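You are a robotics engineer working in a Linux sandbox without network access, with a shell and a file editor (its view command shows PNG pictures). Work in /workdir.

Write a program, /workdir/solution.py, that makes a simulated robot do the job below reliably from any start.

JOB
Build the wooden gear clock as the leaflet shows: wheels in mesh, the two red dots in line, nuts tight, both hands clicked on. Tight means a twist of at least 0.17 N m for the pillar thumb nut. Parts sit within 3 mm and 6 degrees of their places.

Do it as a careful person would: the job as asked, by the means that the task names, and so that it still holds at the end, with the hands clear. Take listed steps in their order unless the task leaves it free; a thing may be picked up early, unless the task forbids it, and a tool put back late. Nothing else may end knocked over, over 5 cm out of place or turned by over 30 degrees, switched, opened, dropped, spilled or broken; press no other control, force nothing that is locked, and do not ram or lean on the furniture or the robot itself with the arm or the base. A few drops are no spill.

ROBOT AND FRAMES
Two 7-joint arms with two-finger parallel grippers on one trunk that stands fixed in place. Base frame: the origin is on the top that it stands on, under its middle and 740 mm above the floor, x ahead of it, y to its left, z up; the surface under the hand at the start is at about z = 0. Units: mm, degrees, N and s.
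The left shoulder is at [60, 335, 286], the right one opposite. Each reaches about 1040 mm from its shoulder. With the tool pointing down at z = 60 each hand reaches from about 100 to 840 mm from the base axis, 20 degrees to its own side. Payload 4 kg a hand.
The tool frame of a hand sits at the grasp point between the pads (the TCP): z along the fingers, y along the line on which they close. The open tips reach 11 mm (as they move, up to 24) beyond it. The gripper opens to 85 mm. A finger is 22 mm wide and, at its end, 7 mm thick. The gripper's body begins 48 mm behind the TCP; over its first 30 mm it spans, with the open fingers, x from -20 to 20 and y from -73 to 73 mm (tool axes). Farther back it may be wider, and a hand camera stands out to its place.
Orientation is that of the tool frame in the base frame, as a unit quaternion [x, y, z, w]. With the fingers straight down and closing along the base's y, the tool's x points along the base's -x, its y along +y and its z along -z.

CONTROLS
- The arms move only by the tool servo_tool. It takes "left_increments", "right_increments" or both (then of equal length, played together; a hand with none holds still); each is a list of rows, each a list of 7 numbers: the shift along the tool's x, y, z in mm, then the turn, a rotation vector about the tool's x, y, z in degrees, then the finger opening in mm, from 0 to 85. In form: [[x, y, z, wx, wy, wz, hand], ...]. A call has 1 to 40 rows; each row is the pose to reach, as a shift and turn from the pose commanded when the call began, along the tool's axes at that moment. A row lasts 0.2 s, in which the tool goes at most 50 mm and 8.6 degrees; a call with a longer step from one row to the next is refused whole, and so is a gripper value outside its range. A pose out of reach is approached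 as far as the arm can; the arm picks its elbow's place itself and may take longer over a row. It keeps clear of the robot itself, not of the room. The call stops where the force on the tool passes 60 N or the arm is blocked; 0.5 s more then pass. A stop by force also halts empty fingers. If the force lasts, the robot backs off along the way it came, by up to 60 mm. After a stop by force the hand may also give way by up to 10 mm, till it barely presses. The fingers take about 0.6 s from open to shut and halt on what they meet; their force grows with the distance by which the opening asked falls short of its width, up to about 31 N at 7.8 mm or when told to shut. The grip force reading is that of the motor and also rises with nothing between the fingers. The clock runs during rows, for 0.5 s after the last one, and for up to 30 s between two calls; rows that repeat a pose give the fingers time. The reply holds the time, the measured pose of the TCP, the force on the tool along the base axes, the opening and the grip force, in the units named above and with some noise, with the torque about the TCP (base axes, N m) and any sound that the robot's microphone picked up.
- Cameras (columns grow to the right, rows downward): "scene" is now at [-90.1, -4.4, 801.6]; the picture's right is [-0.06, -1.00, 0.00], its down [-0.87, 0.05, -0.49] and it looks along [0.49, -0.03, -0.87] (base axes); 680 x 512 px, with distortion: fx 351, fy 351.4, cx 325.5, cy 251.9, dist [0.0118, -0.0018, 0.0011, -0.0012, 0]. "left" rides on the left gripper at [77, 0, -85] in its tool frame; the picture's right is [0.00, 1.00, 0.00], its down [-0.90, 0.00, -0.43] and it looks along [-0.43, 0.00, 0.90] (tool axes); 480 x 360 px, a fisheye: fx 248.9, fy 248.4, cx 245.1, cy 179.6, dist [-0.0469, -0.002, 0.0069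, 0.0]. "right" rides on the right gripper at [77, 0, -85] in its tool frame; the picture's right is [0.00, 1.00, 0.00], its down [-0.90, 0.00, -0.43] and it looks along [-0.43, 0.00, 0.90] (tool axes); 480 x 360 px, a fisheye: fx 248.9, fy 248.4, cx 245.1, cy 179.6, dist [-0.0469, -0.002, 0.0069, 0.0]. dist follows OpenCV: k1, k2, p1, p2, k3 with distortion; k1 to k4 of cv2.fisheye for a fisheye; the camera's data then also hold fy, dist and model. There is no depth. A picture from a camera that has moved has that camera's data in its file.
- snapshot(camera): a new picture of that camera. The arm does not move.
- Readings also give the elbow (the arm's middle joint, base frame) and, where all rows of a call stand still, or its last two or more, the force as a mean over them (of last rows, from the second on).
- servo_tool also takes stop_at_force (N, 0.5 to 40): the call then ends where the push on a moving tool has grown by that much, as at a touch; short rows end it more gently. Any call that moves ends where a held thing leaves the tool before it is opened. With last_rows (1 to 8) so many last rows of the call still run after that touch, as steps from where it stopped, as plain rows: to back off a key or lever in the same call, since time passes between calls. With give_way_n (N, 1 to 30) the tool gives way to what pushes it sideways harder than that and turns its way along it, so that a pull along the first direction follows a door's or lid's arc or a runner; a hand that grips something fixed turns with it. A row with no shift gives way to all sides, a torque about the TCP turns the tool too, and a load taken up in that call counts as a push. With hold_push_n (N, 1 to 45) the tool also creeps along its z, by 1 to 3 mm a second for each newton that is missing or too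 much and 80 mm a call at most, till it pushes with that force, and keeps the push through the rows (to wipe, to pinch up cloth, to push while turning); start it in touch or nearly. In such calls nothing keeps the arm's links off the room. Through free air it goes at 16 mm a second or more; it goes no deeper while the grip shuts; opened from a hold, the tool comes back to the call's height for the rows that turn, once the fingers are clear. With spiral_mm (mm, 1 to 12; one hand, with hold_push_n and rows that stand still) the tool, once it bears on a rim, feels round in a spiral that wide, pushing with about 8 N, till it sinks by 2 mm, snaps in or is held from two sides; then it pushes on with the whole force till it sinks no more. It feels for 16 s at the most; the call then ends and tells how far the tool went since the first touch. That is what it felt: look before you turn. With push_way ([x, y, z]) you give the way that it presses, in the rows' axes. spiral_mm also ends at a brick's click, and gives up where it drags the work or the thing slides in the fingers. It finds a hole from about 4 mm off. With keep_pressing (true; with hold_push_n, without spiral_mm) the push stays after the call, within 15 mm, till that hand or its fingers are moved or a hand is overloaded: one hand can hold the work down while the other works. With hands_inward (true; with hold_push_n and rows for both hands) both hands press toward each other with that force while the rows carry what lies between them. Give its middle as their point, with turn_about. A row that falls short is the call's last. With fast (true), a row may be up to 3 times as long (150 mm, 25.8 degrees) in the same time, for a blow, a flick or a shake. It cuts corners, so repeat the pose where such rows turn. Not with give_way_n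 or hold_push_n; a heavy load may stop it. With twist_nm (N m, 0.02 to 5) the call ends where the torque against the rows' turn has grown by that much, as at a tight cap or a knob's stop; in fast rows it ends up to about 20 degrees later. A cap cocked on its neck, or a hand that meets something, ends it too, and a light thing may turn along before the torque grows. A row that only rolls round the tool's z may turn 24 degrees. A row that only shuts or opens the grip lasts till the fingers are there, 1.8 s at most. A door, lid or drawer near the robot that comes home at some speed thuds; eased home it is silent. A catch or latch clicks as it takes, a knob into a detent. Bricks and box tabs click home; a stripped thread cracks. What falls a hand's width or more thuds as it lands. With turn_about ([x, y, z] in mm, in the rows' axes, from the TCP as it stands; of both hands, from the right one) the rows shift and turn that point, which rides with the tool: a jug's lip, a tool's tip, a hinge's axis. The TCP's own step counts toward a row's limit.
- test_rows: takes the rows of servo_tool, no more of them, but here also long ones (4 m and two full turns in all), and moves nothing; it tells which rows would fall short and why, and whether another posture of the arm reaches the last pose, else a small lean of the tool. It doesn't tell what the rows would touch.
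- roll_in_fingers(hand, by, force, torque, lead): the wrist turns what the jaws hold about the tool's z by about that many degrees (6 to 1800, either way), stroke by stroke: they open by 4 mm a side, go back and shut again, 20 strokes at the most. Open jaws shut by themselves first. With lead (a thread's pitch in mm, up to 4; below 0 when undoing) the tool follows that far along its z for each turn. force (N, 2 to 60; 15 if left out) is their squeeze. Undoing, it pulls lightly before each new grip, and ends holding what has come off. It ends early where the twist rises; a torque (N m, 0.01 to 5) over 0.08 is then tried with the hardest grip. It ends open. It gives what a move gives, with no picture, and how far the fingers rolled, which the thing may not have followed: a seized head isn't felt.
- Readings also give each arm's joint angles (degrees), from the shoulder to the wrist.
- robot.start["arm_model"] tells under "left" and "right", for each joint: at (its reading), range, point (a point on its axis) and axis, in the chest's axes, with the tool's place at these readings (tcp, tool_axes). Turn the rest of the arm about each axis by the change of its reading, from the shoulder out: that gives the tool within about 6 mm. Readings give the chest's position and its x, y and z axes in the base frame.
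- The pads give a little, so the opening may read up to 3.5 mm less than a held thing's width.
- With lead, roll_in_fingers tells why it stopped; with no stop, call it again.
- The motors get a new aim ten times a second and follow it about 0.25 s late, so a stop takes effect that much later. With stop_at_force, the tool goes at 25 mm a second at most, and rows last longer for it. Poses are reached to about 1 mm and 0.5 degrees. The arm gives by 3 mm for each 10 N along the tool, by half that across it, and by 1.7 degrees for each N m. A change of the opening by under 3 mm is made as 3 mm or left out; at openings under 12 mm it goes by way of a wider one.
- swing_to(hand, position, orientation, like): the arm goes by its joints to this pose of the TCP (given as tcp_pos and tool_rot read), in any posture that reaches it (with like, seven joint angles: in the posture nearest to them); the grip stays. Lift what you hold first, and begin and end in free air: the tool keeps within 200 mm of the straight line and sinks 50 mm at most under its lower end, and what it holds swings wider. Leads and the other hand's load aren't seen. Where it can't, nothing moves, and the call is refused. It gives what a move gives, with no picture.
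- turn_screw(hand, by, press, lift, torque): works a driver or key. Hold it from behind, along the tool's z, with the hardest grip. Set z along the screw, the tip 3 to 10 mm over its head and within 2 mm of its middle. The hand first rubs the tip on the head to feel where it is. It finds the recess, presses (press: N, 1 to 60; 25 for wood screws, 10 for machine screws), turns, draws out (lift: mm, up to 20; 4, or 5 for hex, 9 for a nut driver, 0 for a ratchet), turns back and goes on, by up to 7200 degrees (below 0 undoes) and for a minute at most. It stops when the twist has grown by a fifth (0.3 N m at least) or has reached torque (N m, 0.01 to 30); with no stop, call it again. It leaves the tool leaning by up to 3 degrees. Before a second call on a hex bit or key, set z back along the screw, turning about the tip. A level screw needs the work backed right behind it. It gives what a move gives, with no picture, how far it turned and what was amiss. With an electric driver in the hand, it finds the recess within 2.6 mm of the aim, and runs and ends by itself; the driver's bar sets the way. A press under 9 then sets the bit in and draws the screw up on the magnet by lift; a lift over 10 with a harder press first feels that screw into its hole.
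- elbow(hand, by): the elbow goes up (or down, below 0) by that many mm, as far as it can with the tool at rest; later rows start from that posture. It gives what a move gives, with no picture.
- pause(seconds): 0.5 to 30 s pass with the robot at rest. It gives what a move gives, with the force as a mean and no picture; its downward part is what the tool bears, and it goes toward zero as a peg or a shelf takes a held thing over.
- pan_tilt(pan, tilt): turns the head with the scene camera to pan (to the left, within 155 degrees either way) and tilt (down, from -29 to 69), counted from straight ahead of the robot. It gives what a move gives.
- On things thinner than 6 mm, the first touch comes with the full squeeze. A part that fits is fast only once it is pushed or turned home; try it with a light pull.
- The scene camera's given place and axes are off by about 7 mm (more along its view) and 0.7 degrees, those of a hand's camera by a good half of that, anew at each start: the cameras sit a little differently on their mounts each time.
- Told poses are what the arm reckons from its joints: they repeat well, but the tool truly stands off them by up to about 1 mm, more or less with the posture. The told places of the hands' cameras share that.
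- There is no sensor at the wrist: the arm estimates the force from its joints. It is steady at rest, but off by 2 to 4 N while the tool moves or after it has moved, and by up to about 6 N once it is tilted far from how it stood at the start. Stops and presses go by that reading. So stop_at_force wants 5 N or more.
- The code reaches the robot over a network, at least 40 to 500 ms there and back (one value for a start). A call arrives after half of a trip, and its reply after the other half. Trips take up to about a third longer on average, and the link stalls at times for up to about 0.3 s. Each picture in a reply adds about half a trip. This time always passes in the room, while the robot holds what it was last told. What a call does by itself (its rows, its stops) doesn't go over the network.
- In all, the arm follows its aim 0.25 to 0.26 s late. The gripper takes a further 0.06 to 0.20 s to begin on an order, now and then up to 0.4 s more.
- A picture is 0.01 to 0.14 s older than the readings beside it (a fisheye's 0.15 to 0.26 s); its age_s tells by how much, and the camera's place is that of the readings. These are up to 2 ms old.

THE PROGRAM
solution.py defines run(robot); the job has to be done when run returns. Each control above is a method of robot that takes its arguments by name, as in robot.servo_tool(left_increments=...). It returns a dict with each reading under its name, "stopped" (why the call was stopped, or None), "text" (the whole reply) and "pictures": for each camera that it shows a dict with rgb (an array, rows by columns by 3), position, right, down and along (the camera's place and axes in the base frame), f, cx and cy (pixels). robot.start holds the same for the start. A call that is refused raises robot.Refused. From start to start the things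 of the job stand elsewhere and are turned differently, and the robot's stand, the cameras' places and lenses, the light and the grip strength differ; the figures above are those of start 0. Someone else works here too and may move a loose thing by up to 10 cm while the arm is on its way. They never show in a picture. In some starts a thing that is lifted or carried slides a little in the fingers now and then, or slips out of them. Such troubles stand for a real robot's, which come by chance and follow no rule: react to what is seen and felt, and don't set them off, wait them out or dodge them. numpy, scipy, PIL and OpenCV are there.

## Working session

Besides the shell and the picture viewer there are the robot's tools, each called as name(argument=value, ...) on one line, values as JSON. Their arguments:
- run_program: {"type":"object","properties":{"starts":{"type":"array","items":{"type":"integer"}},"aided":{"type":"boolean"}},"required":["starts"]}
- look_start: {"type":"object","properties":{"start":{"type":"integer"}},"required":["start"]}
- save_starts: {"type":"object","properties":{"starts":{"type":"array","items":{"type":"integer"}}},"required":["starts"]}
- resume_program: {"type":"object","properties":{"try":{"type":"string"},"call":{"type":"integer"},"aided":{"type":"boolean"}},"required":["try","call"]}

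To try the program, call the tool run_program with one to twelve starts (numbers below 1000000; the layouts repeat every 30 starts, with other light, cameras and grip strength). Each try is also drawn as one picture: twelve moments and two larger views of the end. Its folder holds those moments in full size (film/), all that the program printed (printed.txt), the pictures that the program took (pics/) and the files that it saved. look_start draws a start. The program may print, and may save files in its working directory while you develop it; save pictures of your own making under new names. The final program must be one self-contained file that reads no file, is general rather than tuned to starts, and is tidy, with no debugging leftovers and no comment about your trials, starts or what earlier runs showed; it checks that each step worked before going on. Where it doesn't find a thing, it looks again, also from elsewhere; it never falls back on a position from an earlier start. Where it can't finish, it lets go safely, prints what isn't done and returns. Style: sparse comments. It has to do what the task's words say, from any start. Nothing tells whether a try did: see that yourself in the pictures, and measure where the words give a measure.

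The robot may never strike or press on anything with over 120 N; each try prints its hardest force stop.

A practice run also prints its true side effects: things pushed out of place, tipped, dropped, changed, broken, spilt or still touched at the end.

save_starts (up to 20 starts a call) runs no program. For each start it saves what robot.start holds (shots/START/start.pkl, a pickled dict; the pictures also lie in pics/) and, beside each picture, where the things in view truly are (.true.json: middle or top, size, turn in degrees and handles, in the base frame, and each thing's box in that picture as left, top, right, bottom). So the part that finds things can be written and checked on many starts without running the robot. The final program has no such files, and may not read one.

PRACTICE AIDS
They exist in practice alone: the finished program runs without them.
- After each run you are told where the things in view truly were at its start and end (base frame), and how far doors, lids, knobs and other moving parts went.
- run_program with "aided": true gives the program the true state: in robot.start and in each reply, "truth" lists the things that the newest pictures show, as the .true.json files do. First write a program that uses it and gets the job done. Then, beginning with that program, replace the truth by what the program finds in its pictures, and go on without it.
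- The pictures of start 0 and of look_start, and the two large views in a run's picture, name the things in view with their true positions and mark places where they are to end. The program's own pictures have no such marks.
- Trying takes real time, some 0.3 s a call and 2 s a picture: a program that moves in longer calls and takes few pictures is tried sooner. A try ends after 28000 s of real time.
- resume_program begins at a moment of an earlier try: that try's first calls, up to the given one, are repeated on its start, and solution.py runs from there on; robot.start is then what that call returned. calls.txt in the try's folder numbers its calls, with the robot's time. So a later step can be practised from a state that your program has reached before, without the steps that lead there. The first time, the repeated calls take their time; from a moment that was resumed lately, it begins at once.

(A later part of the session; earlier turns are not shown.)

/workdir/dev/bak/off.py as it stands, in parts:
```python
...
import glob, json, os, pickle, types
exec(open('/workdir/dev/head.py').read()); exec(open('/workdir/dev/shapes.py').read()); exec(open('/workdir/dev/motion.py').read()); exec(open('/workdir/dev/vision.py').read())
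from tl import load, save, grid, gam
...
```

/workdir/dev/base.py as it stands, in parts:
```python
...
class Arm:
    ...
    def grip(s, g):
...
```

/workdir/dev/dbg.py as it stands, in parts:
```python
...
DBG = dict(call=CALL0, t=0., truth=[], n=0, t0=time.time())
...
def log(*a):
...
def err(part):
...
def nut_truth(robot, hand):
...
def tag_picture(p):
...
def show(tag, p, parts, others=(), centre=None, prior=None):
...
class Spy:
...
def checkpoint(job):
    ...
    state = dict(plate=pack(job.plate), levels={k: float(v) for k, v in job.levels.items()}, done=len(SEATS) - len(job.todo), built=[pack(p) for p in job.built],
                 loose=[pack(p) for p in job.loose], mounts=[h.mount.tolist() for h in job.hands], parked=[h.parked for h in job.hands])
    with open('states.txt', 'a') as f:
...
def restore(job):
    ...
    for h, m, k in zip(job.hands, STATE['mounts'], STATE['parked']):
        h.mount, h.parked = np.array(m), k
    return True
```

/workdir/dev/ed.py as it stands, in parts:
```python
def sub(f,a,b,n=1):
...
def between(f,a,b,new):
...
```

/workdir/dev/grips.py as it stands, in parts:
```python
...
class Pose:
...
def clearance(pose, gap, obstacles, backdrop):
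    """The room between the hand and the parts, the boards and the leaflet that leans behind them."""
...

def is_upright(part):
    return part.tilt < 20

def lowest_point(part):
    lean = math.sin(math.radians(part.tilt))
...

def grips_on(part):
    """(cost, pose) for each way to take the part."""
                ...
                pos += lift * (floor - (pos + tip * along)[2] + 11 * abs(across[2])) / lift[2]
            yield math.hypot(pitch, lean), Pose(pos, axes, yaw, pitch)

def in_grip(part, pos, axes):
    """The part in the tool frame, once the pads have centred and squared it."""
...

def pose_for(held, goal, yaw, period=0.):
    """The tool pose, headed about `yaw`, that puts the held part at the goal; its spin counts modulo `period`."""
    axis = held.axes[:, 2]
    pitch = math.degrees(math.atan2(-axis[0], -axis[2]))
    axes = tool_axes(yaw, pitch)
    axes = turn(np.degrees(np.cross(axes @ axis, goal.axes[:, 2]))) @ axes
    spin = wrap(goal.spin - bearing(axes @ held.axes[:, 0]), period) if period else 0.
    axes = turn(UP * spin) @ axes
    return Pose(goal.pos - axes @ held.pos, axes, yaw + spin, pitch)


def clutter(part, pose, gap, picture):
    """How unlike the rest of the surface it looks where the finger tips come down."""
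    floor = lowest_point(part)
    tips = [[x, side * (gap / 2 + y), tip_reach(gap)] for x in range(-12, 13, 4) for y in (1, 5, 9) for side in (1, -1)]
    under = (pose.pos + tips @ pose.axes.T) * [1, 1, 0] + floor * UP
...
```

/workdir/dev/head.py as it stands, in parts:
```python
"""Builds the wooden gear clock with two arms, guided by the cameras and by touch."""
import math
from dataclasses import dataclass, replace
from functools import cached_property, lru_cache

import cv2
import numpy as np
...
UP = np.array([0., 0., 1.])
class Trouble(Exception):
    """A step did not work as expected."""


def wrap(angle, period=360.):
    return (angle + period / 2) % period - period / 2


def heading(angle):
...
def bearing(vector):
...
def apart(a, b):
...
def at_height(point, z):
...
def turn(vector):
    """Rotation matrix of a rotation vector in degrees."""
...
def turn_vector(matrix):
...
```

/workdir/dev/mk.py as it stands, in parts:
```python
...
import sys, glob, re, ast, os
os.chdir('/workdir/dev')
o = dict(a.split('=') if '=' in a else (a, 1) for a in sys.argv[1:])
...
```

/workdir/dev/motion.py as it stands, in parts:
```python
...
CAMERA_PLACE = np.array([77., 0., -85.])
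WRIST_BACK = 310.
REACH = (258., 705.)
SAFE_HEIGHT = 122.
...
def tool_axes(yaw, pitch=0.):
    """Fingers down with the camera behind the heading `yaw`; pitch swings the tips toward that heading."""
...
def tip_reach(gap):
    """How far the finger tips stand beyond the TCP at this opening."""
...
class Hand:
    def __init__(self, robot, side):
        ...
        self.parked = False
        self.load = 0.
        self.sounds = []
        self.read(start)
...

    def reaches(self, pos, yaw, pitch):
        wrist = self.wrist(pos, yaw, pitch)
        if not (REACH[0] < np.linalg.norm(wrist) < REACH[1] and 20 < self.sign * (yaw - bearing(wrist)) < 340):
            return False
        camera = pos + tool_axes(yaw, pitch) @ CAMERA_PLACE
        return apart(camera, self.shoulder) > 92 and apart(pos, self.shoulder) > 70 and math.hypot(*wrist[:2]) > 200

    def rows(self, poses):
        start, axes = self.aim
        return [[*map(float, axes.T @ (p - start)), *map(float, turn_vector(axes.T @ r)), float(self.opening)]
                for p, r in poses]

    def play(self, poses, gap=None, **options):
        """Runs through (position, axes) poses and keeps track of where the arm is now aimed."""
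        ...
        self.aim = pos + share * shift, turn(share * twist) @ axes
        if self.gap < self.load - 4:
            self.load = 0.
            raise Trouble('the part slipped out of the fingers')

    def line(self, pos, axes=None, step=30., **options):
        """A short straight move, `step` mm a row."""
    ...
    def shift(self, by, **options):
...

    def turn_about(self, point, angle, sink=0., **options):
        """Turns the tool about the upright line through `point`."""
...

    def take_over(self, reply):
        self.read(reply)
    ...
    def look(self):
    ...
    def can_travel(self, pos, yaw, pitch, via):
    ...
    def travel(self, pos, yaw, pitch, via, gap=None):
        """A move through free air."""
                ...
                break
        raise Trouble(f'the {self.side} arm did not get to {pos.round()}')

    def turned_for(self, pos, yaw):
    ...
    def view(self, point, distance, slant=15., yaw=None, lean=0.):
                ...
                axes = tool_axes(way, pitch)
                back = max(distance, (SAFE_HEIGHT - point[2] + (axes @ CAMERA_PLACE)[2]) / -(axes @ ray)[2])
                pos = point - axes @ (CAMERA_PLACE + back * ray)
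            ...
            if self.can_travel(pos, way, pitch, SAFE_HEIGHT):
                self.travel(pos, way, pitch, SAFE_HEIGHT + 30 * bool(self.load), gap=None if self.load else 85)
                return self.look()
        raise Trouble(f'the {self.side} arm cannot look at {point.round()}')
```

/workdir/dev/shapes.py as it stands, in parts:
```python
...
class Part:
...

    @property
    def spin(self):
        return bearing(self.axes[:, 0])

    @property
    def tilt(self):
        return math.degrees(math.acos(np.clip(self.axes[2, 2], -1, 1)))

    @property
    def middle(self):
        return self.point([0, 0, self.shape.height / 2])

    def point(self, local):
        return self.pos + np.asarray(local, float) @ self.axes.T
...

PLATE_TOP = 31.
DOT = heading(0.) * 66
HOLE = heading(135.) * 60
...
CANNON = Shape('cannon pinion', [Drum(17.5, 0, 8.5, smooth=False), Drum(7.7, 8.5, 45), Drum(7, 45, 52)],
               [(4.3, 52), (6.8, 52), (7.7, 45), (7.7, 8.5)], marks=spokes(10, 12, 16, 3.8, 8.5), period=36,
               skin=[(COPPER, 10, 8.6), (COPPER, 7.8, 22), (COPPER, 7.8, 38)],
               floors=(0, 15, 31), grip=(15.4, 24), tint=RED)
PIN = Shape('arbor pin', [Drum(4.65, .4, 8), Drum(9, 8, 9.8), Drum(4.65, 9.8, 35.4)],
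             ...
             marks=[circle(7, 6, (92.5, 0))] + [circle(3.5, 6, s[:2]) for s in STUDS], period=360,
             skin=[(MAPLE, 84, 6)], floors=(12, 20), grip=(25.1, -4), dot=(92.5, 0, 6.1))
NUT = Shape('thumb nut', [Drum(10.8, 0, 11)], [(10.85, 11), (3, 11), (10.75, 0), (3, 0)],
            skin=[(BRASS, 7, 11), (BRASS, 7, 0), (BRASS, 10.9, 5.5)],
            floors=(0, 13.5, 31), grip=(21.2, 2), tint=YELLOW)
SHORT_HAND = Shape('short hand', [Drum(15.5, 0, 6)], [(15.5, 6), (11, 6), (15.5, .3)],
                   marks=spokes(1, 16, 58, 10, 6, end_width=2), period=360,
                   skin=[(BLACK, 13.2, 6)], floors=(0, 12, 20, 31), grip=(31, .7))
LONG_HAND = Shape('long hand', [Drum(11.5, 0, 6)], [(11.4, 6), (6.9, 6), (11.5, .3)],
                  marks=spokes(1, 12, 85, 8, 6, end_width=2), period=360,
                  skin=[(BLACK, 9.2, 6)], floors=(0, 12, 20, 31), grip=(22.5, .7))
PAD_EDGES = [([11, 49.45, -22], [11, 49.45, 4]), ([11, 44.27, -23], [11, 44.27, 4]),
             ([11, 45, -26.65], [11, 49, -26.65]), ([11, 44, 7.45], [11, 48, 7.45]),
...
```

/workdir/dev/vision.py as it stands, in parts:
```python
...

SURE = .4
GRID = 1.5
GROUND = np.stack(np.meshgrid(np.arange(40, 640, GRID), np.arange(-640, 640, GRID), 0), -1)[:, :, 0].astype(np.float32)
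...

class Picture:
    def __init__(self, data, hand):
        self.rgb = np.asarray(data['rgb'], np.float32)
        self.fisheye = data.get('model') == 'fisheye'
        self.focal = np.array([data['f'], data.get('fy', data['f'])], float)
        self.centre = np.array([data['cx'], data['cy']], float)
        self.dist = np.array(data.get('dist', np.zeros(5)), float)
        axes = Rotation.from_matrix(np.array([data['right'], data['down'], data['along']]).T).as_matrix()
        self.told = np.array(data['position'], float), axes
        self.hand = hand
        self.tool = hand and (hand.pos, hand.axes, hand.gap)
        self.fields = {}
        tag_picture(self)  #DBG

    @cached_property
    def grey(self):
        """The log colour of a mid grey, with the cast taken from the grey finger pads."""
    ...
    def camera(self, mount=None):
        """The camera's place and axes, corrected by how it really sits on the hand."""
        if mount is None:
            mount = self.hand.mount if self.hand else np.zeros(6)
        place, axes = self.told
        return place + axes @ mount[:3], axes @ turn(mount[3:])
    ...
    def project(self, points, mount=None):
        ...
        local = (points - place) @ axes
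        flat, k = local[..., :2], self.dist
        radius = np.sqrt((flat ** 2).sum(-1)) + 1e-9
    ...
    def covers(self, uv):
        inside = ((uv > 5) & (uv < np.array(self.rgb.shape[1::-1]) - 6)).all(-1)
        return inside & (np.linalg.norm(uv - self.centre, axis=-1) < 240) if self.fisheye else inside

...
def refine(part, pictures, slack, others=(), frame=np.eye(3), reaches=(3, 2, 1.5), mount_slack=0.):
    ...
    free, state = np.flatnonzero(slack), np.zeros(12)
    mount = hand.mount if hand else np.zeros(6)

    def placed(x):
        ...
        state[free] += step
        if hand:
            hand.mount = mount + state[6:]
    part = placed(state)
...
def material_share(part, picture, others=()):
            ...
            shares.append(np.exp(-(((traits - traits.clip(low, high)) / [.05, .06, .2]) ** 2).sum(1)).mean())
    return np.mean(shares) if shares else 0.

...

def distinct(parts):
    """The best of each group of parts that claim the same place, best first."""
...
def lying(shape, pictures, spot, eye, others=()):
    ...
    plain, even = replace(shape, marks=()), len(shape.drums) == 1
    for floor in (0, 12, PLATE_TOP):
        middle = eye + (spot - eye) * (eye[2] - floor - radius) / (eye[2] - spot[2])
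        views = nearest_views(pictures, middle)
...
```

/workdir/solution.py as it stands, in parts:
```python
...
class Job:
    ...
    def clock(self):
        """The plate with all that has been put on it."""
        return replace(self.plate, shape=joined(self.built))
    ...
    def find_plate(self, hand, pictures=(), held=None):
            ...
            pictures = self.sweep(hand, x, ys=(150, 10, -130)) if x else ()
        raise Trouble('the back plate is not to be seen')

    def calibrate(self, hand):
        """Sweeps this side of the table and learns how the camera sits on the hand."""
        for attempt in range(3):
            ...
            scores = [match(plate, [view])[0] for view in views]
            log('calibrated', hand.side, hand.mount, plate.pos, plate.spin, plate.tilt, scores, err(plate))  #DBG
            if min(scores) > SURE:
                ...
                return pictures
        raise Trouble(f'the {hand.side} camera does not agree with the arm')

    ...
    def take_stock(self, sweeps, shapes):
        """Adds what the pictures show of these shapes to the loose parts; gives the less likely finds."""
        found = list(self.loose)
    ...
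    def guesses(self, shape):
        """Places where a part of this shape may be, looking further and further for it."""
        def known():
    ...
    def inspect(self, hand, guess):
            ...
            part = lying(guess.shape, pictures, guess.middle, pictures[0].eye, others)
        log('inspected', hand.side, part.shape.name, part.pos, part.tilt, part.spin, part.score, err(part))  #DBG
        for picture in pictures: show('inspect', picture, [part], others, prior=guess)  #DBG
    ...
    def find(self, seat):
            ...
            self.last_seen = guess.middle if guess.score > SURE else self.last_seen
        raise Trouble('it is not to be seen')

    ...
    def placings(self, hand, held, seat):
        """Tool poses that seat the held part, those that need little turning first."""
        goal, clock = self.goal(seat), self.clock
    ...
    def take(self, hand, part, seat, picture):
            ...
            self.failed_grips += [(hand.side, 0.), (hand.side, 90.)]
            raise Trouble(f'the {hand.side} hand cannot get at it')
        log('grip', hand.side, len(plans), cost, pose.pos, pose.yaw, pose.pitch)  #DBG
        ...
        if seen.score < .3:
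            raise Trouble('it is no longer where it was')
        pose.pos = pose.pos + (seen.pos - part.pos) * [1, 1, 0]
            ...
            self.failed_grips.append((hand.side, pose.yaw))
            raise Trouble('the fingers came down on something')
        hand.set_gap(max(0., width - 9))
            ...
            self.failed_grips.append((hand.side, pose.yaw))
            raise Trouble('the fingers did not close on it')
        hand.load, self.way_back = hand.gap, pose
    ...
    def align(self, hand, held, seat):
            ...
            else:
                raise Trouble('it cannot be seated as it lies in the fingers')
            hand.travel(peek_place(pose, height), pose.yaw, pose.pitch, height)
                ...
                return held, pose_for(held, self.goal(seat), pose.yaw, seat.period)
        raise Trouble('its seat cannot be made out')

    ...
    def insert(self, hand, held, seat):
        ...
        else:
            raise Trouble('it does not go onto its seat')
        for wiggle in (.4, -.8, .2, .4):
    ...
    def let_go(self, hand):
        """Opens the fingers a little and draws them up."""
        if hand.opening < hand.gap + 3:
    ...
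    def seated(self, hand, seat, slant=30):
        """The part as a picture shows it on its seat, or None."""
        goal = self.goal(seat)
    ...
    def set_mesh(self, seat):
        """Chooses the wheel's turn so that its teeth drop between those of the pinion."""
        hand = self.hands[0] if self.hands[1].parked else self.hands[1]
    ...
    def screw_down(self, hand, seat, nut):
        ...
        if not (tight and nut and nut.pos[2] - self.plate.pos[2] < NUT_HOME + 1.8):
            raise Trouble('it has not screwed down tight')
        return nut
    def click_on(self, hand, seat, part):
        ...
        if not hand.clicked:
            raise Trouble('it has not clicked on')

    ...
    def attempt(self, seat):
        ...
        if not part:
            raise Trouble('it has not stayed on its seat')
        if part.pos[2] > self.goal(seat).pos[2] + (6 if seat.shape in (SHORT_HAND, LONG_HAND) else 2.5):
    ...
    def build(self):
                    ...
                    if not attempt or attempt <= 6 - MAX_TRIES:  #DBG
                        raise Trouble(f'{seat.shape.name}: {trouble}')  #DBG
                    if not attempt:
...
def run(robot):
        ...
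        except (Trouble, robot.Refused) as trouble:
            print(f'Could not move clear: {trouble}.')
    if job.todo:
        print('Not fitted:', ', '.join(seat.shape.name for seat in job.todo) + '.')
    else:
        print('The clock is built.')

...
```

```bash
cd /workdir/dev; mkdir -p old1; cp head.py shapes.py vision.py motion.py grips.py task.py old1/; python3 - <<'E'
from ed import *
# shapes
sub('shapes.py',"[(4.3, 52), (6.8, 52), (7.7, 45), (7.7, 8.5)]","[(4.4, 52), (7, 52)]")
sub('shapes.py',"floors=(0, 15, 31), grip=(15.4, 24)","floors=(0, 12, 18, 31), grip=(15.4, 24)")
sub('shapes.py',"floors=(0, 13.5, 31), grip=(21.2, 2)","floors=(0, 13.5, 31, 61), grip=(21.2, 2)")
sub('shapes.py',"floors=(0, 12, 20, 31), grip=(31, .7)","floors=(0, 12, 20, 31, 50, 61), grip=(31, .7)")
sub('shapes.py',"floors=(0, 12, 20, 31), grip=(22.5, .7)","floors=(0, 12, 20, 31, 50, 61), grip=(22.5, .7)")
sub('shapes.py',"floors=(12, 20), grip=(25.1, -4)","floors=(0, 12, 20), grip=(25.1, -4)")
sub('shapes.py',"""    @property
    def middle(self):
        return self.point([0, 0, self.shape.height / 2])
""","""    @property
    def stands(self):
        return self.tilt < 40

    @property
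    def middle(self):
        return self.point([0, 0, self.shape.height / 2])

    @property
    def bottom(self):
        lean = math.sin(math.radians(self.tilt))
        return min(self.point(UP * z)[2] - d.radius * lean for d in self.shape.drums for z in (d.low, d.high))
""")
sub('shapes.py',"PLATE_TOP = 31.\n","PLATE_TOP, RING_TOP = 31., 61.\n")
# vision: hand cameras only
between('vision.py',"class Picture:","    @cached_property\n    def grey",'''class Picture:
    """A picture from a hand's fisheye camera."""

    def __init__(self, data, hand):
        self.rgb = np.asarray(data['rgb'], np.float32)
        self.focal = np.array([data['f'], data['fy']], float)
        self.centre = np.array([data['cx'], data['cy']], float)
        self.bend = [*data['dist'][::-1], 1]
        axes = Rotation.from_matrix(np.array([data['right'], data['down'], data['along']]).T).as_matrix()
        self.told = np.array(data['position'], float), axes
        self.hand = hand
        self.tool = hand.pos, hand.axes, hand.gap
        self.fields = {}
        tag_picture(self)  #DBG

''')
sub('vision.py',"""        if mount is None:
            mount = self.hand.mount if self.hand else np.zeros(6)
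""","""        mount = self.hand.mount if mount is None else mount
""")
between('vision.py',"        flat, k = local[..., :2], self.dist","    @cached_property\n    def matt",'''        flat = local[..., :2]
        radius = np.sqrt((flat ** 2).sum(-1)) + 1e-9
        angle = np.arctan2(radius, local[..., 2])
        return flat * (angle * np.polyval(self.bend, angle ** 2) / radius)[..., None] * self.focal + self.centre

    def shows(self, points, others=()):
        (pos, axes, gap), eye = self.tool, self.eye
        local = ((points - pos) @ axes)[:, None, None]
        boxes = gripper_boxes(gap) + [[-1, -.3, -1], [1, .3, 1]]
        ends = (boxes - local) / ((eye - pos) @ axes - local + 1e-9)
        seen = self.covers(self.project(points))
        seen &= ~(np.maximum(ends.min(2).max(2), 0) < np.minimum(ends.max(2).min(2), 1)).any(1)
        for other in others:
            seen &= ~other.hides(points, eye)
        return seen

''')
sub('vision.py',"        return inside & (np.linalg.norm(uv - self.centre, axis=-1) < 240) if self.fisheye else inside","        return inside & (np.linalg.norm(uv - self.centre, axis=-1) < 240)")
sub('vision.py',"    mount = hand.mount if hand else np.zeros(6)\n","    mount = hand.mount\n")
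sub('vision.py',"        if hand:\n            hand.mount = mount + state[6:]","        hand.mount = mount + state[6:]")
sub('vision.py',"    return np.mean(shares) if shares else 0.","    return (2 * np.mean(shares) + min(shares)) / 3 if shares else 0.")
sub('vision.py',"SURE = .4\n","SURE, PLAIN = .4, .52\n")
sub('vision.py','''def distinct(parts):''','''def level_or_leaning(guess, pictures, others=()):
    """The part standing near the guess: level, unless a lean fits clearly better."""
    level = upright(guess.shape, guess.middle - UP * guess.shape.height / 2, guess.spin)
    level = replace(slide(core(level), pictures, 10.5, 1.5, others, np.eye(3)), shape=guess.shape)
    level = settle(level, pictures, others, (3, 3, 4, 0, 0, 2), reach=2)
    leaning = rated(refine(level, pictures, (3, 3, 4, 10, 10, 2), others, reaches=(4, 3, 2, 1.5)), pictures, others)
    return leaning if leaning.tilt > 3 and leaning.score > level.score + .04 else level


def distinct(parts):''')
sub('vision.py',"    for floor in (0, 12, PLATE_TOP):\n        middle = eye","    for floor in shape.floors:\n        middle = eye")
# motion
sub('motion.py',"WRIST_BACK = 310.\n","UPPER_ARM, FOREARM, WRIST_BACK = 421., 314., 310.\n")
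sub('motion.py',"        self.load = 0.\n        self.sounds = []","        self.held, self.held_gap = None, 0.\n        self.sounds = []")
between('motion.py',"    def reaches(self","    def rows(self",'''    def reaches(self, pos, yaw, pitch):
        wrist, axes = self.wrist(pos, yaw, pitch), tool_axes(yaw, pitch)
        span, way = np.linalg.norm(wrist), bearing(wrist)
        if not (REACH[0] < span < REACH[1] and 20 < self.sign * (yaw - way) < 340 and math.hypot(*wrist[:2]) > 200):
            return False
        droop = math.acos((FOREARM ** 2 + span ** 2 - UPPER_ARM ** 2) / (2 * FOREARM * span)) - math.asin(wrist[2] / span)
        if (heading(way) * math.cos(droop) - UP * math.sin(droop)) @ axes[:, 2] < math.cos(math.radians(110)):
            return False
        return apart(pos + axes @ CAMERA_PLACE, self.shoulder) > 92 and apart(pos, self.shoulder) > 70

''')
sub('motion.py',"""        if self.gap < self.load - 4:
            self.load = 0.
            raise Trouble('the part slipped out of the fingers')""","""        if self.held and (self.gap < self.held_gap - 4 or 'left the tool' in (self.stopped or '')):
            self.held = None
            raise Trouble('it slipped out of the fingers')""")
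between('motion.py',"    def turn_about(self","    def take_over",'''    def stir(self, pose, radius, pivot, twist):
        """Presses down lightly while circling round the pose and rocking about the upright line through `pivot`."""
        centre, poses = at_height(pose.pos, self.aim[0][2]), []
        for k in range(1, 19):
            spin = turn(UP * twist * math.sin(math.radians(40 * k)))
            poses.append((pivot + spin @ (centre - pivot) + heading(30. * k) * radius * (k < 17), spin @ pose.axes))
        self.play(poses, hold_push_n=7, push_way=(-UP @ self.aim[1]).tolist())

    def set_gap(self, gap):
        self.held = None
        self.play([self.aim], gap=gap)

''')
sub('motion.py',"""    @property
    def clicked(self):""","""    @property
    def load(self):
        return self.held.carried(self.pos, self.axes)

    @property
    def clicked(self):""")
sub('motion.py',"SAFE_HEIGHT + 30 * bool(self.load), gap=None if self.load else 85)","SAFE_HEIGHT + 30 * bool(self.held), gap=None if self.held else 85)")
sub('motion.py',"back = max(distance, (SAFE_HEIGHT - point[2]","back = max(distance, (SAFE_HEIGHT + 30 * bool(self.held) - point[2]")
# grips
between('grips.py',"def is_upright","def grips_on","")
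sub('grips.py',"is_upright(part)","part.stands",0)
sub('grips.py',"lowest_point(part)","part.bottom",0)
sub('grips.py',"            yield math.hypot(pitch, lean), Pose(pos, axes, yaw, pitch)","            askew = math.degrees(math.asin(np.clip(axes[:, 1] @ axis, -1, 1)))\n            yield math.hypot(pitch, lean) + 2 * abs(askew), Pose(pos, axes, yaw, pitch)")
between('grips.py',"def pose_for","def clutter",'''def pose_for(held, goal, yaw, period=0.):
    """The tool pose, headed about `yaw`, that puts the held part at the goal; its spin counts modulo `period`."""
    axes = goal.axes @ held.axes.T
    exact = bearing(axes[:, 1]) - 90
    yaw += wrap(exact - yaw, period) if period else 0.
    axes = turn(UP * (yaw - exact)) @ axes
    return Pose(goal.pos - axes @ held.pos, axes, yaw, math.degrees(math.atan2(-axes[2, 0], -axes[2, 2])))


def peek_place(pose, height):
    """From here the camera looks along the fingers, past anything that they hold, at where the pose would put them."""
    return at_height(pose.pos - pose.axes @ [65, 0, 70], height)


''')
E
cat > task.py <<'E'
# ---------------------------------------------------------------- the job

@dataclass(eq=False)
class Seat(Part):
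    """A part where it belongs, in the frame of the plate."""
    depth: float = 0.   # how far it slides from the first touch to its seat; 0 for a mere rest
    period: float = 0.  # the turn after which it fits again; 0 if it fits anyhow
    mate: Shape = None  # the pinion that it has to mesh with


def seat_of(shape, spot, z, spin=0., **traits):
    return Seat(shape, at_height(spot, z), turn(UP * spin), **traits)


CENTRE = np.zeros(3)
SEATS = [seat_of(CANNON, CENTRE, 33, depth=34),
         seat_of(PIN, HOLE, 23, depth=8),
         seat_of(MINUTE_WHEEL, HOLE, 33, depth=25.5, period=360 / 30, mate=CANNON),
         seat_of(HOUR_WHEEL, CENTRE, 42, depth=43, period=360 / 32, mate=PINION),
         *[seat_of(PILLAR, stud, 31, depth=38.5) for stud in STUDS],
         seat_of(RING, CENTRE, 55, depth=14.5, period=360),
         *[seat_of(NUT, stud, 66.5, depth=3.1) for stud in STUDS],
         seat_of(SHORT_HAND, CENTRE, 72, 55, depth=5, period=360),
         seat_of(LONG_HAND, CENTRE, 80, -60, depth=5, period=360)]
BAYS = (15., 255.)
TIGHT = .25
SPARE = 10.
ATTEMPTS = 6


@dataclass
class Plan:
    cost: float
    part: Part
    pose: Pose
    target: Seat


def overlap(a, b):
    twins = a.shape is b.shape and apart(a.middle, b.middle) < 1.5 * a.shape.radius
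    return twins or a.holds(b.middle) or b.holds(a.middle)


def carrying_height(held):
    return max(SAFE_HEIGHT, 100 + math.hypot(held.pos[0], held.pos[2]))


class Job:
    def __init__(self, robot):
        self.robot = robot
        self.hands = Hand(robot, 'left'), Hand(robot, 'right')
        self.hand = self.hands[0]
        self.plate = None
        self.levels = {}
        self.todo = list(SEATS)
        self.built = []
        self.loose = []
        self.last_seen = None
        self.failed_grips = []
        self.way_back = None

    @property
    def clock(self):
        """The plate with all that has been put on it."""
        return replace(self.plate, shape=joined(self.built))

    def goal(self, seat):
        return seat.carried(self.plate.pos, self.plate.axes)

    def others(self, part):
        near = [other for other in self.loose if apart(other.pos, part.pos) < 180 and other.score > .3]
        return [self.clock] + [other for other in near if other is not part and not overlap(other, part)]

    def use(self, hand):
        """Makes way for this hand, and takes heights as its arm reckons them."""
        self.hand = hand
        self.hands[hand is self.hands[0]].park()
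        if hand.side in self.levels:
            self.plate = replace(self.plate, pos=at_height(self.plate.pos, self.levels[hand.side]))

    # ------------------------------------------------------------ finding things

    def sweep(self, hand, x=300., distance=310., ys=(430, 290, 150, 10, -130)):
        self.use(hand)
        pictures = []
        for y in ys:
            with suppress(OutOfReach):
                pictures.append(hand.view(np.array([x, hand.sign * y, 20.]), distance, 0, hand.sign * 90))
        return pictures

    def find_plate(self, pictures):
        hand = self.hand
        for x in (300., 200., 400., None):
            found = standing(joined(self.built), pictures, [hand.load] if hand.held else []) if pictures else []
            log('plate?', [(p.pos, p.spin, p.score) for p in found[:2]])  #DBG
            if found and max(p.score for p in found) > SURE:
                plate = max(found, key=lambda p: p.score)
                level = self.levels.get(hand.side, plate.pos[2])
                self.plate = upright(PLATE, at_height(plate.pos, level), plate.spin)
                return
            pictures = self.sweep(hand, x, ys=(150, 10, -130)) if x else ()
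        raise Trouble('the back plate is not to be seen')

    def track_plate(self, picture, others=(), spot=None):
        """Fits the whole clock to the picture, and then the edges round the spot; False if it is not there."""
        clock, pictures = self.clock, [picture]
        clock = refine(slide(clock, pictures, 6, 1, others), pictures, (3, 3, 0, 0, 0, 2), others, reaches=(5, 3, 2, 1.5))
        log('   plate', clock.pos - self.plate.pos, wrap(clock.spin - self.plate.spin), clock.score, err(clock))  #DBG
        if clock.score < SURE:
            return False
        if spot is not None:
            near = replace(clock, shape=around(clock.shape, spot))
            near = refine(near, pictures, (.7, .7, 0, 0, 0, 0), others, reaches=(2, 1.5))
            log('   near', near.pos - clock.pos, near.score); show('seat', picture, [near], others, near.point(at_height(spot, 50)))  #DBG
            clock = near if near.score > .3 else clock
        self.plate = replace(clock, shape=PLATE)
        return True

    def calibrate(self, hand):
        """Sweeps this side of the table and learns how the camera sits on the hand."""
        for _ in range(3):
            pictures = self.sweep(hand)
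            for picture in pictures:
                hand.mount = np.zeros(6)
                if seat_camera(picture) > .65:
                    break
            self.find_plate(pictures)
            top = self.plate.point(PLATE_TOP * UP)
            views = [hand.view(top, 215, 12, bearing(top - hand.shoulder) + hand.sign * way, lean)
                     for way, lean in ((130, 0), (220, 0), (130, 10), (45, -20))]
            views += nearest_views(pictures, top, 2)
            plate = refine(self.plate, views, [5, 5, 5, .3, .3, 3], reaches=(7, 5, 3, 2, 1.5, 1.5), mount_slack=MOUNT_SLACK)
            log('calibrated', hand.side, hand.mount, plate.pos, plate.spin, plate.tilt, [match(plate, [view])[0] for view in views], err(plate))  #DBG
            if all(match(plate, [view])[0] > SURE for view in views):
                self.plate = upright(PLATE, plate.pos, plate.spin)
                self.levels[hand.side] = plate.pos[2]
                return pictures
        raise Trouble(f'the {hand.side} camera does not agree with the arm')

    def lacking(self, shape, least=0.):
        return sum(seat.shape is shape for seat in self.todo) - sum(p.shape is shape and p.score > least for p in self.loose)

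    def take_stock(self, sweeps, shapes):
        """Adds what the pictures show of these shapes to the loose parts; gives the less likely finds."""
        found = list(self.loose)
        for search in (standing, fallen):
            others = [self.clock] + [part for part in self.loose if part.score > .45]
            for shape in shapes:
                if search is standing or self.lacking(shape, .45) > 0:
                    found += [part for pictures in sweeps if pictures for part in search(shape, pictures, others)]
            self.loose, spare = [], []
            for part in sorted(found, key=lambda p: -p.score):
                if part.score > .25 and not any(overlap(part, other) for other in [self.clock, *self.loose]):
                    (self.loose if self.lacking(part.shape) > 0 else spare).append(part)
        for part in [p for p in self.loose + spare[:3] if p.shape in shapes]: log('   stock' if part in self.loose else '   spare', part.shape.name, part.middle, part.tilt, part.score, err(part))  #DBG
        return spare

    def survey(self):
        for hand in self.hands:
            hand.park()
        sweeps = [self.calibrate(hand) for hand in self.hands]
        self.take_stock(sweeps, list(dict.fromkeys(seat.shape for seat in self.todo)))

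    def guesses(self, shape):
        """Places where a part of this shape may be, looking further and further for it."""
        def known():
            return sorted((part for part in self.loose if part.shape is shape), key=lambda part: -part.score)

        def seen_in(pictures):
            spare = self.take_stock([pictures], [shape])
            return known() + [part for part in spare if part.shape is shape][:1]

        yield from known()
        spot = at_height(self.plate.pos if self.last_seen is None else self.last_seen, 20)
        hands = sorted(self.hands, key=lambda hand: apart(spot, hand.shoulder) - 200 * (hand is self.hand))
        self.use(hands[0])
        with suppress(OutOfReach):
            yield from seen_in([hands[0].view(spot, 250, slant) for slant in (-5, 22)])
        for x, distance, ys in ((300., 310., (430, 290, 150, 10)), (170., 230., (520, 410, 300, 190, 80, -30)),
                                (400., 230., (520, 410, 300, 190, 80, -30))):
            for hand in hands:
                yield from seen_in(self.sweep(hand, x, distance, ys))

    def inspect(self, hand, guess):
        """The best fit of the part in two close pictures of where it is thought to be, and the first of them."""
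        self.use(hand)
        shape, others = guess.shape, self.others(guess)
        distance, slants = (260, (4, 18)) if shape is RING else (180, (-3, 27))
        pictures = [hand.view(guess.middle, distance, slant) for slant in slants]
        fits = [level_or_leaning(guess, pictures, others)]
        if shape.tint and (fits[0].score < PLAIN or not guess.stands):
            fits.append(lying(shape, pictures, guess.middle, pictures[0].eye, others))
        if max(fit.score for fit in fits) < PLAIN:
            about = [level_or_leaning(fit, pictures, others) for fit in standing(shape, pictures, others)[:3]]
            about += fallen(shape, pictures, others + [fit for fit in fits + about if fit.score > SURE])
            fits += [fit for fit in about if not overlap(fit, self.clock)]
        part = max(fits, key=lambda fit: fit.score)
        log('inspected', hand.side, part.shape.name, part.pos, part.tilt, part.spin, part.score, [f.score for f in fits], err(part))  #DBG
        for picture in pictures: show('inspect', picture, [part], others, prior=guess)  #DBG
        return part, pictures[0]

    def find(self, seat):
        """A close look at a part for this seat, with the hand that is best placed to take it."""
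        for guess in self.guesses(seat.shape):
            for _ in range(3):
                hand = min(self.hands, key=lambda hand: self.effort(hand, guess, seat))
                self.loose = [other for other in self.loose if not (other.shape is seat.shape and overlap(other, guess))]
                try:
                    part, picture = self.inspect(hand, guess)
                except OutOfReach:
                    break
                if max(part.score, guess.score) > SURE:
                    self.last_seen = (part if part.score > SURE else guess).middle
                if part.score < .3:
                    break
                if apart(part.middle, guess.middle) < 25 and part.stands == guess.stands:
                    if part.score < SURE:
                        break
                    return part, picture
                guess = part
        raise Trouble('it is not to be seen')

    # ------------------------------------------------------------ planning

    def room(self, pose, width, parts):
        return clearance(pose, width + SPARE, parts, self.plate.pos[0] + 170)

    def rests(self, shape):
        """Flat places between the studs where a part can be set down and gripped anew."""
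        if shape is RING:
            return []
        radius, z = (92.5, RING_TOP) if any(part.shape is RING for part in self.built) else (80, PLATE_TOP)
        period = 360 if shape.period == 360 else 0
        return [seat_of(shape, heading(bay) * radius, z, bay + side, period=period)
                for bay in BAYS for side in ((90, -90) if period else (0,))]

    def turnings(self, part):
        """Rests for the lying part, turned so that it can be stood up from there."""
        rests, options = self.rests(part.shape), []
        for rest, angle in product(rests, range(0, 360, 30)):
            laid = part.moved(rest.pos - at_height(part.middle, part.bottom), UP * angle)
            laid = Seat(part.shape, laid.pos, laid.axes, period=360)
            options += [(plan.cost, laid) for hand in self.hands for plan in self.grips(hand, self.goal(laid), rests)]
        return [laid for _, laid in sorted(options, key=lambda option: option[0])[:8]]

    def placings(self, hand, held, seat):
        """Tool poses that seat the held part, those that need little turning first."""
        goal = self.goal(seat)
        others = self.others(goal)
        for swing in [0] if seat.period == 360 else sorted(range(-180, 180, 15), key=abs):
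            pose = pose_for(held, goal, hand.yaw + swing, seat.period)
            if pose.pitch > (25 if seat.depth else 62) or pose.pitch < (-25 if seat.depth else -68):
                return
            pose.yaw = hand.turned_for(pose.pos, pose.yaw)
            places = pose.pos, peek_place(pose, carrying_height(held))
            if all(hand.reaches(place, pose.yaw + play, pose.pitch) for place in places for play in (-8, 8)):
                if self.room(pose, seat.shape.grip[0], others) > (2 if seat.depth else 6):
                    yield pose

    def grips(self, hand, part, targets, picture=None):
        """The best plan, or with a picture the best few, by which this hand takes the part to one of the targets."""
        width, others, plans = part.shape.grip[0], self.others(part), []
        ways = [(cost, twin, pose) for twin in either_way_up(part) for cost, pose in grips_on(twin)]
        for cost, twin, pose in sorted(ways, key=lambda way: way[0]):
            if len(plans) >= (40 if picture else 1):
                break
            pose.yaw = hand.turned_for(pose.pos, pose.yaw)
            if not all(hand.reaches(pose.pos + UP * lift, pose.yaw, pose.pitch) for lift in (0, 50)):
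                continue
            room, held = self.room(pose, width, others), in_grip(twin, pose.pos, pose.axes)
            target = room > 1 and next((target for target in targets if any(self.placings(hand, held, target))), None)
            if not target:
                continue
            cost += abs(pose.yaw - hand.yaw) / 25 + 3 * max(0., 5 - room) + .4 * max(0., pose.pitch)
            cost += sum(40 for side, yaw in self.failed_grips if side == hand.side and abs(wrap(yaw - pose.yaw, 180)) < 25)
            if picture:
                cost += 40 * clutter(twin, pose, width + SPARE, picture)
                cost += 8 * (not hand.reaches(peek_place(pose, SAFE_HEIGHT), pose.yaw, pose.pitch))
            plans.append(Plan(cost, twin, pose, target))
        return sorted(plans, key=lambda plan: plan.cost)

    def plans(self, hand, part, seat, picture=None):
        """Ways to the seat, or else to a rest from which that is easier."""
        for stage in range(0 if part.stands else 1, 2 if part.stands else 3):
            targets = [seat] if stage == 0 else self.rests(part.shape) if stage == 1 else self.turnings(part)
            if plans := self.grips(hand, part, targets, picture):
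                return [replace(plan, cost=plan.cost + 120 * stage) for plan in plans]
        return []

    def effort(self, hand, part, seat):
        plans = self.plans(hand, part, seat)
        refusals = sum(side == hand.side for side, _ in self.failed_grips)
        return (plans[0].cost if plans else 500) + apart(part.pos, hand.shoulder) / 12 + 30 * refusals

    # ------------------------------------------------------------ taking and setting down

    def take(self, part, seat, picture):
        """Grips and lifts the part; gives the seat or rest that it is to go to."""
        hand, width = self.hand, part.shape.grip[0]
        for plan in self.plans(hand, part, seat, picture):
            pose = plan.pose
            if hand.can_travel(pose.pos, pose.yaw, pose.pitch, SAFE_HEIGHT):
                break
        else:
            self.loose.append(part)
            self.failed_grips += [(hand.side, 0.), (hand.side, 90.)]
            raise Trouble(f'the {hand.side} hand cannot get at it')
        log('grip', hand.side, plan.cost, pose.pos, pose.yaw, pose.pitch, 'to seat' if plan.target is seat else 'to rest T%.0f' % plan.target.tilt)  #DBG
        part, others, pictures = plan.part, self.others(part), []
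        peek, hover = peek_place(pose, SAFE_HEIGHT), pose.pos + 35 * UP
        can_peek = hand.reaches(peek, pose.yaw, pose.pitch) and hand.can_travel(peek, pose.yaw, pose.pitch, SAFE_HEIGHT)
        for place in (peek, hover) if can_peek else (hover,):
            hand.travel(place, pose.yaw, pose.pitch, SAFE_HEIGHT, gap=width + SPARE)
            pictures.append(hand.look())
        seen = slide(part, pictures, 2, 1, others, np.eye(3)[:2 + can_peek])
        seen = rated(refine(seen, pictures, (2, 2, 2 if can_peek else .3, 0, 0, 1), others), pictures, others)
        log('hover', seen.pos - part.pos, seen.score, err(seen)); [show('hover', p, [seen], others, prior=part) for p in pictures]  #DBG
        if rated(seen, pictures[-1:], others).score < .28:
            raise Trouble('it is no longer where it was')
        pose.pos = pose.pos + seen.pos - part.pos
        hand.line(pose.pos, pose.axes, step=4, stop_at_force=8)
        self.failed_grips.append((hand.side, pose.yaw))
        if hand.stopped and hand.pos[2] > pose.pos[2] + 4:
            raise Trouble('the fingers came down on something')
        hand.set_gap(max(0., width - 9))
        log('closed', hand.gap, hand.pos - pose.pos, hand.force)  #DBG
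        if abs(hand.gap - width) > 3.5:
            raise Trouble('the fingers did not close on it')
        self.failed_grips.pop()
        hand.held, hand.held_gap, self.way_back = in_grip(seen, hand.pos, hand.axes), hand.gap, pose
        hand.shift(UP * 25, step=5)
        return plan.target

    def check_grip(self, picture):
        """Follows how the held part is spun, and makes sure that it has not slid between the pads."""
        hand, pictures = self.hand, [picture]
        part = spun(hand.load, pictures) if 0 < hand.held.shape.period < 360 else hand.load
        offsets = np.arange(-12, 12.1, .5)
        scores = np.max([match(core(part), pictures, np.outer(offsets, hand.axes[:, 0]) + side * hand.axes[:, 1], .6)
                         for side in (-.7, 0, .7)], axis=0)
        wide = part.shape.radius > 40
        fit = refine(part, pictures, (.05 + wide / 2, .05 + wide / 2, .05, wide, wide, 3), frame=hand.axes, reaches=(4, 3, 2, 1.5))
        log('in hand', hand.held.pos, (fit.pos - part.pos) @ hand.axes, turn_vector(fit.axes @ part.axes.T) @ hand.axes, fit.score, '| best', offsets[scores.argmax()], scores.max(), scores[abs(offsets) <= 1.5].max(), err(fit)); show('held', picture, [fit], prior=part)  #DBG
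        if fit.score < SURE if wide else scores.max() > max(.28, 1.5 * scores[abs(offsets) <= 1.5].max()):
            raise Trouble('it has slid in the fingers')
        hand.held = fit.within(hand.pos, hand.axes)

    def carry(self, seat):
        """Brings the held part just over its seat or rest, with a look at the plate on the way; gives the pose there."""
        hand = self.hand
        for _ in range(3):
            height = carrying_height(hand.held)
            for pose in self.placings(hand, hand.held, seat):
                if all(hand.can_travel(p, pose.yaw, pose.pitch, height) for p in (peek_place(pose, height), pose.pos)):
                    break
            else:
                self.failed_grips.append((hand.side, self.way_back.yaw))
                raise OutOfReach('it cannot be seated as it lies in the fingers')
            hand.travel(peek_place(pose, height), pose.yaw, pose.pitch, height)
            picture = hand.look()
            if seat.depth:
                self.check_grip(picture)
            if not self.track_plate(picture, [hand.load], seat.pos if seat.depth and seat.shape is not RING else None):
                self.find_plate([picture])
                continue
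            pose = pose_for(hand.held, self.goal(seat), pose.yaw, seat.period)
            if not hand.reaches(pose.pos, pose.yaw, pose.pitch):
                continue
            over = pose.pos + UP * (seat.depth + 4 if seat.depth else 14)
            hand.line(at_height(over, max(over[2], height)), pose.axes)
            hand.line(over, pose.axes, step=10)
            if not seat.depth:
                return pose
            picture, plate = hand.look(), self.plate
            self.check_grip(picture)
            if self.track_plate(picture, [hand.load]) and apart(plate.pos, self.plate.pos) < 3:
                self.plate = self.plate if seat.shape is RING else plate
                return pose_for(hand.held, self.goal(seat), pose.yaw, seat.period)
        raise Trouble('its seat cannot be made out')

    def insert(self, seat):
        """Lowers the held part onto its seat, and stirs it home where it catches."""
        def rise():
            log('   rise', hand.load.pos - goal.pos, hand.force, bool(hand.stopped))  #DBG
            return hand.load.pos[2] - goal.pos[2]

        hand, pose = self.hand, self.carry(seat)
        goal = self.goal(seat)
        hand.line(pose.pos + UP * (seat.depth + 3), pose.axes, step=5)
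        hand.line(pose.pos - UP * 2.5, step=1.3, stop_at_force=6)
        for radius in (1.2, 1.9, 2.6, 3.3):
            if (height := rise()) < 1.2:
                return
            hand.stir(pose, 1.2 if height < seat.depth - 4 else radius, goal.pos, seat.period / 2 if seat.mate else 0)
        if rise() > seat.depth - 1.5:
            raise Trouble('it does not go onto its seat')

    def set_down(self, rest):
        hand, pose = self.hand, self.carry(rest)
        hand.line(pose.pos - 8 * UP, step=1.2, stop_at_force=5)
        log('set down', hand.load.pos - self.goal(rest).pos, hand.force, bool(hand.stopped), pose.yaw, pose.pitch)  #DBG
        goal = self.goal(rest)
        self.loose.append(Part(goal.shape, goal.pos, goal.axes, 1.))
        self.last_seen = goal.middle
        self.let_go()

    def let_go(self):
        """Opens the fingers a little and draws them up."""
        hand = self.hand
        if hand.opening < hand.gap + 3:
            hand.set_gap(min(85., hand.gap + SPARE))
        if hand.pos[2] < SAFE_HEIGHT + 8:
            hand.line(at_height(hand.aim[0], SAFE_HEIGHT + 12), step=12)

    def put_away(self):
        """Empties the hand: onto a rest, or else back where the part was taken from."""
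        hand = self.hand
        for rest in self.rests(hand.held.shape) if hand.held else ():
            with suppress(Trouble):
                if hand.held and any(self.placings(hand, hand.held, rest)):
                    return self.set_down(rest)
        with suppress(Trouble):
            if hand.held:
                pose = self.way_back
                hand.travel(pose.pos + 20 * UP, pose.yaw, pose.pitch, carrying_height(hand.held))
                hand.line(pose.pos - 6 * UP, step=1.5, stop_at_force=6)
                self.loose.append(replace(hand.load, score=1.))
        self.last_seen = hand.pos
        self.let_go()

    def bring(self, seat):
        """Puts a part onto the seat, by way of a rest where it has to be gripped anew."""
        for _ in range(4):
            part, picture = self.find(seat)
            try:
                target = self.take(part, seat, picture)
                if target is seat:
                    self.forget_sounds()
                    self.insert(seat)
                    self.last_seen = self.goal(seat).pos
                    return self.let_go()
                self.set_down(target)
            except Trouble as trouble:  #DBG
                log('   oops', trouble)  #DBG
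                self.put_away()  #DBG
                raise  #DBG
            except Trouble:
                self.put_away()
                raise
        raise Trouble('no grip on it suits its seat')

    # ------------------------------------------------------------ checking and fastening

    def seated(self, seat):
        """The part as a picture shows it on its seat, or None."""
        goal, hand, shape = self.goal(seat), self.hand, seat.shape
        picture = hand.view(goal.middle, *((240, 12) if shape is RING else (150, 30)))
        if not self.track_plate(picture, [goal]):
            self.find_plate([picture])
            picture = hand.view(self.goal(seat).middle, *((240, 12) if shape is RING else (150, 30)))
            self.track_plate(picture, [self.goal(seat)])
        goal, pictures = self.goal(seat), [picture]
        part = Part(shape, goal.pos + UP * seat.depth / 2, goal.axes)
        part = replace(slide(core(part), pictures, seat.depth / 2 + 7, .5, ways=UP[None]), shape=shape)
        if shape.period and shape not in POINTERS:
            part = spun(part, pictures)
        lean = 2 * (shape.radius > 40)
        part = rated(refine(part, pictures, (.3, .3, 2, lean, lean, 2)), pictures)
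        log('seated?', part.pos - goal.pos, part.tilt, wrap(part.spin - goal.spin), part.score, err(part)); show('seated', picture, [part])  #DBG
        return part if part.score > .33 else None

    def is_home(self, part, seat):
        goal = self.goal(seat)
        turned = seat.period == 360 and abs(wrap(part.spin - goal.spin)) > 6
        return part.pos[2] < goal.pos[2] + 3 and part.tilt < 3 and not turned

    def set_mesh(self, seat):
        """Chooses the wheel's turn so that its teeth drop between those of the pinion."""
        below = next(part for part in self.built if part.shape.drums is seat.mate.drums)
        for _ in range(3):
            pictures = [self.hand.view(self.goal(below).middle, 160, 8)]
            if self.track_plate(pictures[0]):
                break
            self.find_plate(pictures)
        pinion = refine(slide(core(self.goal(below)), pictures, 2, 1), pictures, (2, 2, 0, 0, 0, 0))
        pinion = refine(spun(replace(pinion, shape=seat.mate), pictures), pictures, (.3, .3, 0, 0, 0, 3))
        log('mate', pinion.spin, pinion.score); show('mate', pictures[0], [pinion])  #DBG
        toward = bearing(seat.pos - below.pos)
        phase = (toward + self.plate.spin - pinion.spin) / seat.mate.period
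        seat.axes = turn(UP * (toward + 180 - (.5 - phase) * seat.period))

    def reach_down(self, pos, gap):
        """Brings an upright hand to where its camera looks down on `pos`."""
        for hand in sorted(self.hands, key=lambda hand: hand is not self.hand):
            for way in (180, 150, 210, 120, 240):
                yaw = bearing(pos - hand.shoulder) + hand.sign * way
                peek = peek_place(Pose(pos, tool_axes(yaw), yaw, 0), SAFE_HEIGHT + 10)
                if hand.reaches(pos, yaw, 0) and hand.reaches(peek, yaw, 0):
                    self.use(hand)
                    return hand.travel(peek, yaw, 0, SAFE_HEIGHT, gap=gap)
        raise OutOfReach('neither hand can get over it')

    def screw_down(self, seat, nut):
        width = NUT.grip[0]
        self.reach_down(nut.pos + UP * (2.5 + tip_reach(width)), width + SPARE)
        hand = self.hand
        pictures = [hand.look()]
        nut = rated(refine(slide(nut, pictures, 4, 1), pictures, (2, 2, 0, 0, 0, 0)), pictures)
        log('nut', nut.pos, nut.score, err(nut)); show('nut', pictures[0], [nut])  #DBG
        if nut.score < .25:
            raise Trouble('it is no longer where it was')
        pos = at_height(nut.pos, min(nut.pos[2], self.goal(seat).pos[2]) + 2.5 + tip_reach(width))
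        hand.line(at_height(pos, SAFE_HEIGHT))
        hand.line(pos, step=4, stop_at_force=8)
        turns = min(7.5, nut.pos[2] - self.plate.pos[2] - RING_TOP + 2.5)
        while turns > 0:
            hand.take_over(self.robot.roll_in_fingers(hand=hand.side, by=540, force=15, torque=TIGHT, lead=1.))
            hand.opening, turns = hand.gap, turns - 1.5
            log('rolled', hand.pos - pos, hand.gap, hand.stopped, nut_truth(self.robot, hand))  #DBG
            if hand.stopped:
                break
        tight = 'twist' in (hand.stopped or '')
        hand.set_gap(width + SPARE)
        self.let_go()
        nut = self.seated(seat)
        if not (tight and nut and nut.pos[2] - self.plate.pos[2] < RING_TOP + 1.8):
            raise Trouble('it has not screwed down tight')

    @property
    def clicked(self):
        return any(hand.clicked for hand in self.hands)

    def forget_sounds(self):
        for hand in self.hands:
            hand.sounds.clear()

    def click_on(self, seat, part):
        """Presses on the hub with the finger tips, harder and harder, until it snaps."""
        gap = 2 * seat.shape.rims[1][0] + 2.5
        top = part.pos[2] + seat.shape.height + tip_reach(gap)
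        self.reach_down(at_height(part.pos, top), gap)
        hand = self.hand
        if not self.track_plate(hand.look(), [part]):
            raise Trouble('the clock is no longer where it was')
        pos = at_height(self.goal(seat).pos, top)
        hand.line(pos + 14 * UP)
        hand.line(pos + 3 * UP, step=3, stop_at_force=8)
        for force in (14, 24, 38):
            hand.shift(-UP * (6 + .35 * force), step=1, stop_at_force=force)
            log('pressed', force, hand.pos - pos, hand.force, bool(hand.stopped), hand.sounds)  #DBG
            hand.line(at_height(hand.aim[0], top + 2))
            if self.clicked:
                break
        self.let_go()
        if not self.clicked:
            raise Trouble('it has not clicked on')

    # ------------------------------------------------------------ the steps

    def attempt(self, seat):
        part = None
        if self.last_seen is not None and apart(self.last_seen, self.goal(seat).pos) < 50:
            part = self.seated(seat)
        if not (part and self.is_home(part, seat)):
            self.loose += [part] if part else []
            if seat.mate:
                self.set_mesh(seat)
            self.bring(seat)
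            part = self.seated(seat)
        if not part:
            raise Trouble('it has not stayed on its seat')
        if not self.is_home(part, seat):
            raise Trouble('it has not gone home')
        if seat.shape is NUT:
            self.screw_down(seat, part)
        elif seat.shape in POINTERS and not self.clicked:
            self.click_on(seat, part)
        z = RING_TOP if seat.shape is NUT else seat.pos[2] - (seat.shape in POINTERS)
        self.built.append(upright(seat.shape, at_height(seat.pos, z), part.spin - self.plate.spin))

    def build(self):
        while self.todo:
            seat, self.failed_grips, self.last_seen = self.todo[0], [], None
            self.forget_sounds()
            checkpoint(self)  #DBG
            for attempt in range(1, ATTEMPTS + 1):
                try:
                    self.attempt(seat)
                    break
                except Trouble as trouble:
                    log('TROUBLE', seat.shape.name, trouble)  #DBG
                    if attempt == MAX_TRIES: attempt = ATTEMPTS  #DBG
                    if attempt == ATTEMPTS:
                        raise Trouble(f'{seat.shape.name}: {trouble}') from None
            log('DONE', seat.shape.name)  #DBG
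            self.todo.pop(0)


def run(robot):
    robot = Spy(robot)  #DBG
    job = Job(robot)
    try:
        if not restore(job):  #DBG
            job.survey()
        job.build()
    except (Trouble, robot.Refused) as trouble:
        print(f'Stopped. {trouble}.')
    for move_clear in (job.put_away, *[hand.park for hand in job.hands]):
        try:
            move_clear()
        except (Trouble, robot.Refused) as trouble:
            print(f'Could not move clear: {trouble}.')
    if job.todo:
        print('Not fitted:', ', '.join(seat.shape.name for seat in job.todo) + '.')
    else:
        print('The clock is built.')
E
python3 - <<'E'
import sys; sys.path.insert(0,'/workdir/dev')
from ed import *
sub('head.py',"import math\n","import math\nfrom contextlib import suppress\n")
sub('head.py',"from functools import cached_property, lru_cache\n","from functools import cached_property, lru_cache\nfrom itertools import product\n")
sub('head.py','''    """A step did not work as expected."""
''','''    """A step did not work as expected."""


class OutOfReach(Trouble):
    """The arm has no way to the pose that is needed."""
''')
sub('motion.py',"raise Trouble(f'the {self.side} arm cannot look","raise OutOfReach(f'the {self.side} arm cannot look")
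sub('motion.py',"raise Trouble(f'the {self.side} arm did not get","raise OutOfReach(f'the {self.side} arm did not get")
sub('shapes.py',"PAD_EDGES = ","POINTERS = SHORT_HAND, LONG_HAND\nPAD_EDGES = ")
sub('dbg.py',"parked=[h.parked for h in job.hands])","parked=[h.parked for h in job.hands], hand=job.hands.index(job.hand))")
sub('dbg.py',"        h.mount, h.parked = np.array(m), k\n","        h.mount, h.parked = np.array(m), k\n    job.hand = job.hands[STATE.get('hand', int(STATE['parked'][0]))]\n")
E
python3 mk.py; python3 -m pyflakes ../solution.py 2>&1 | head
```

```text
1703 lines
python3.13: No module named pyflakes
```

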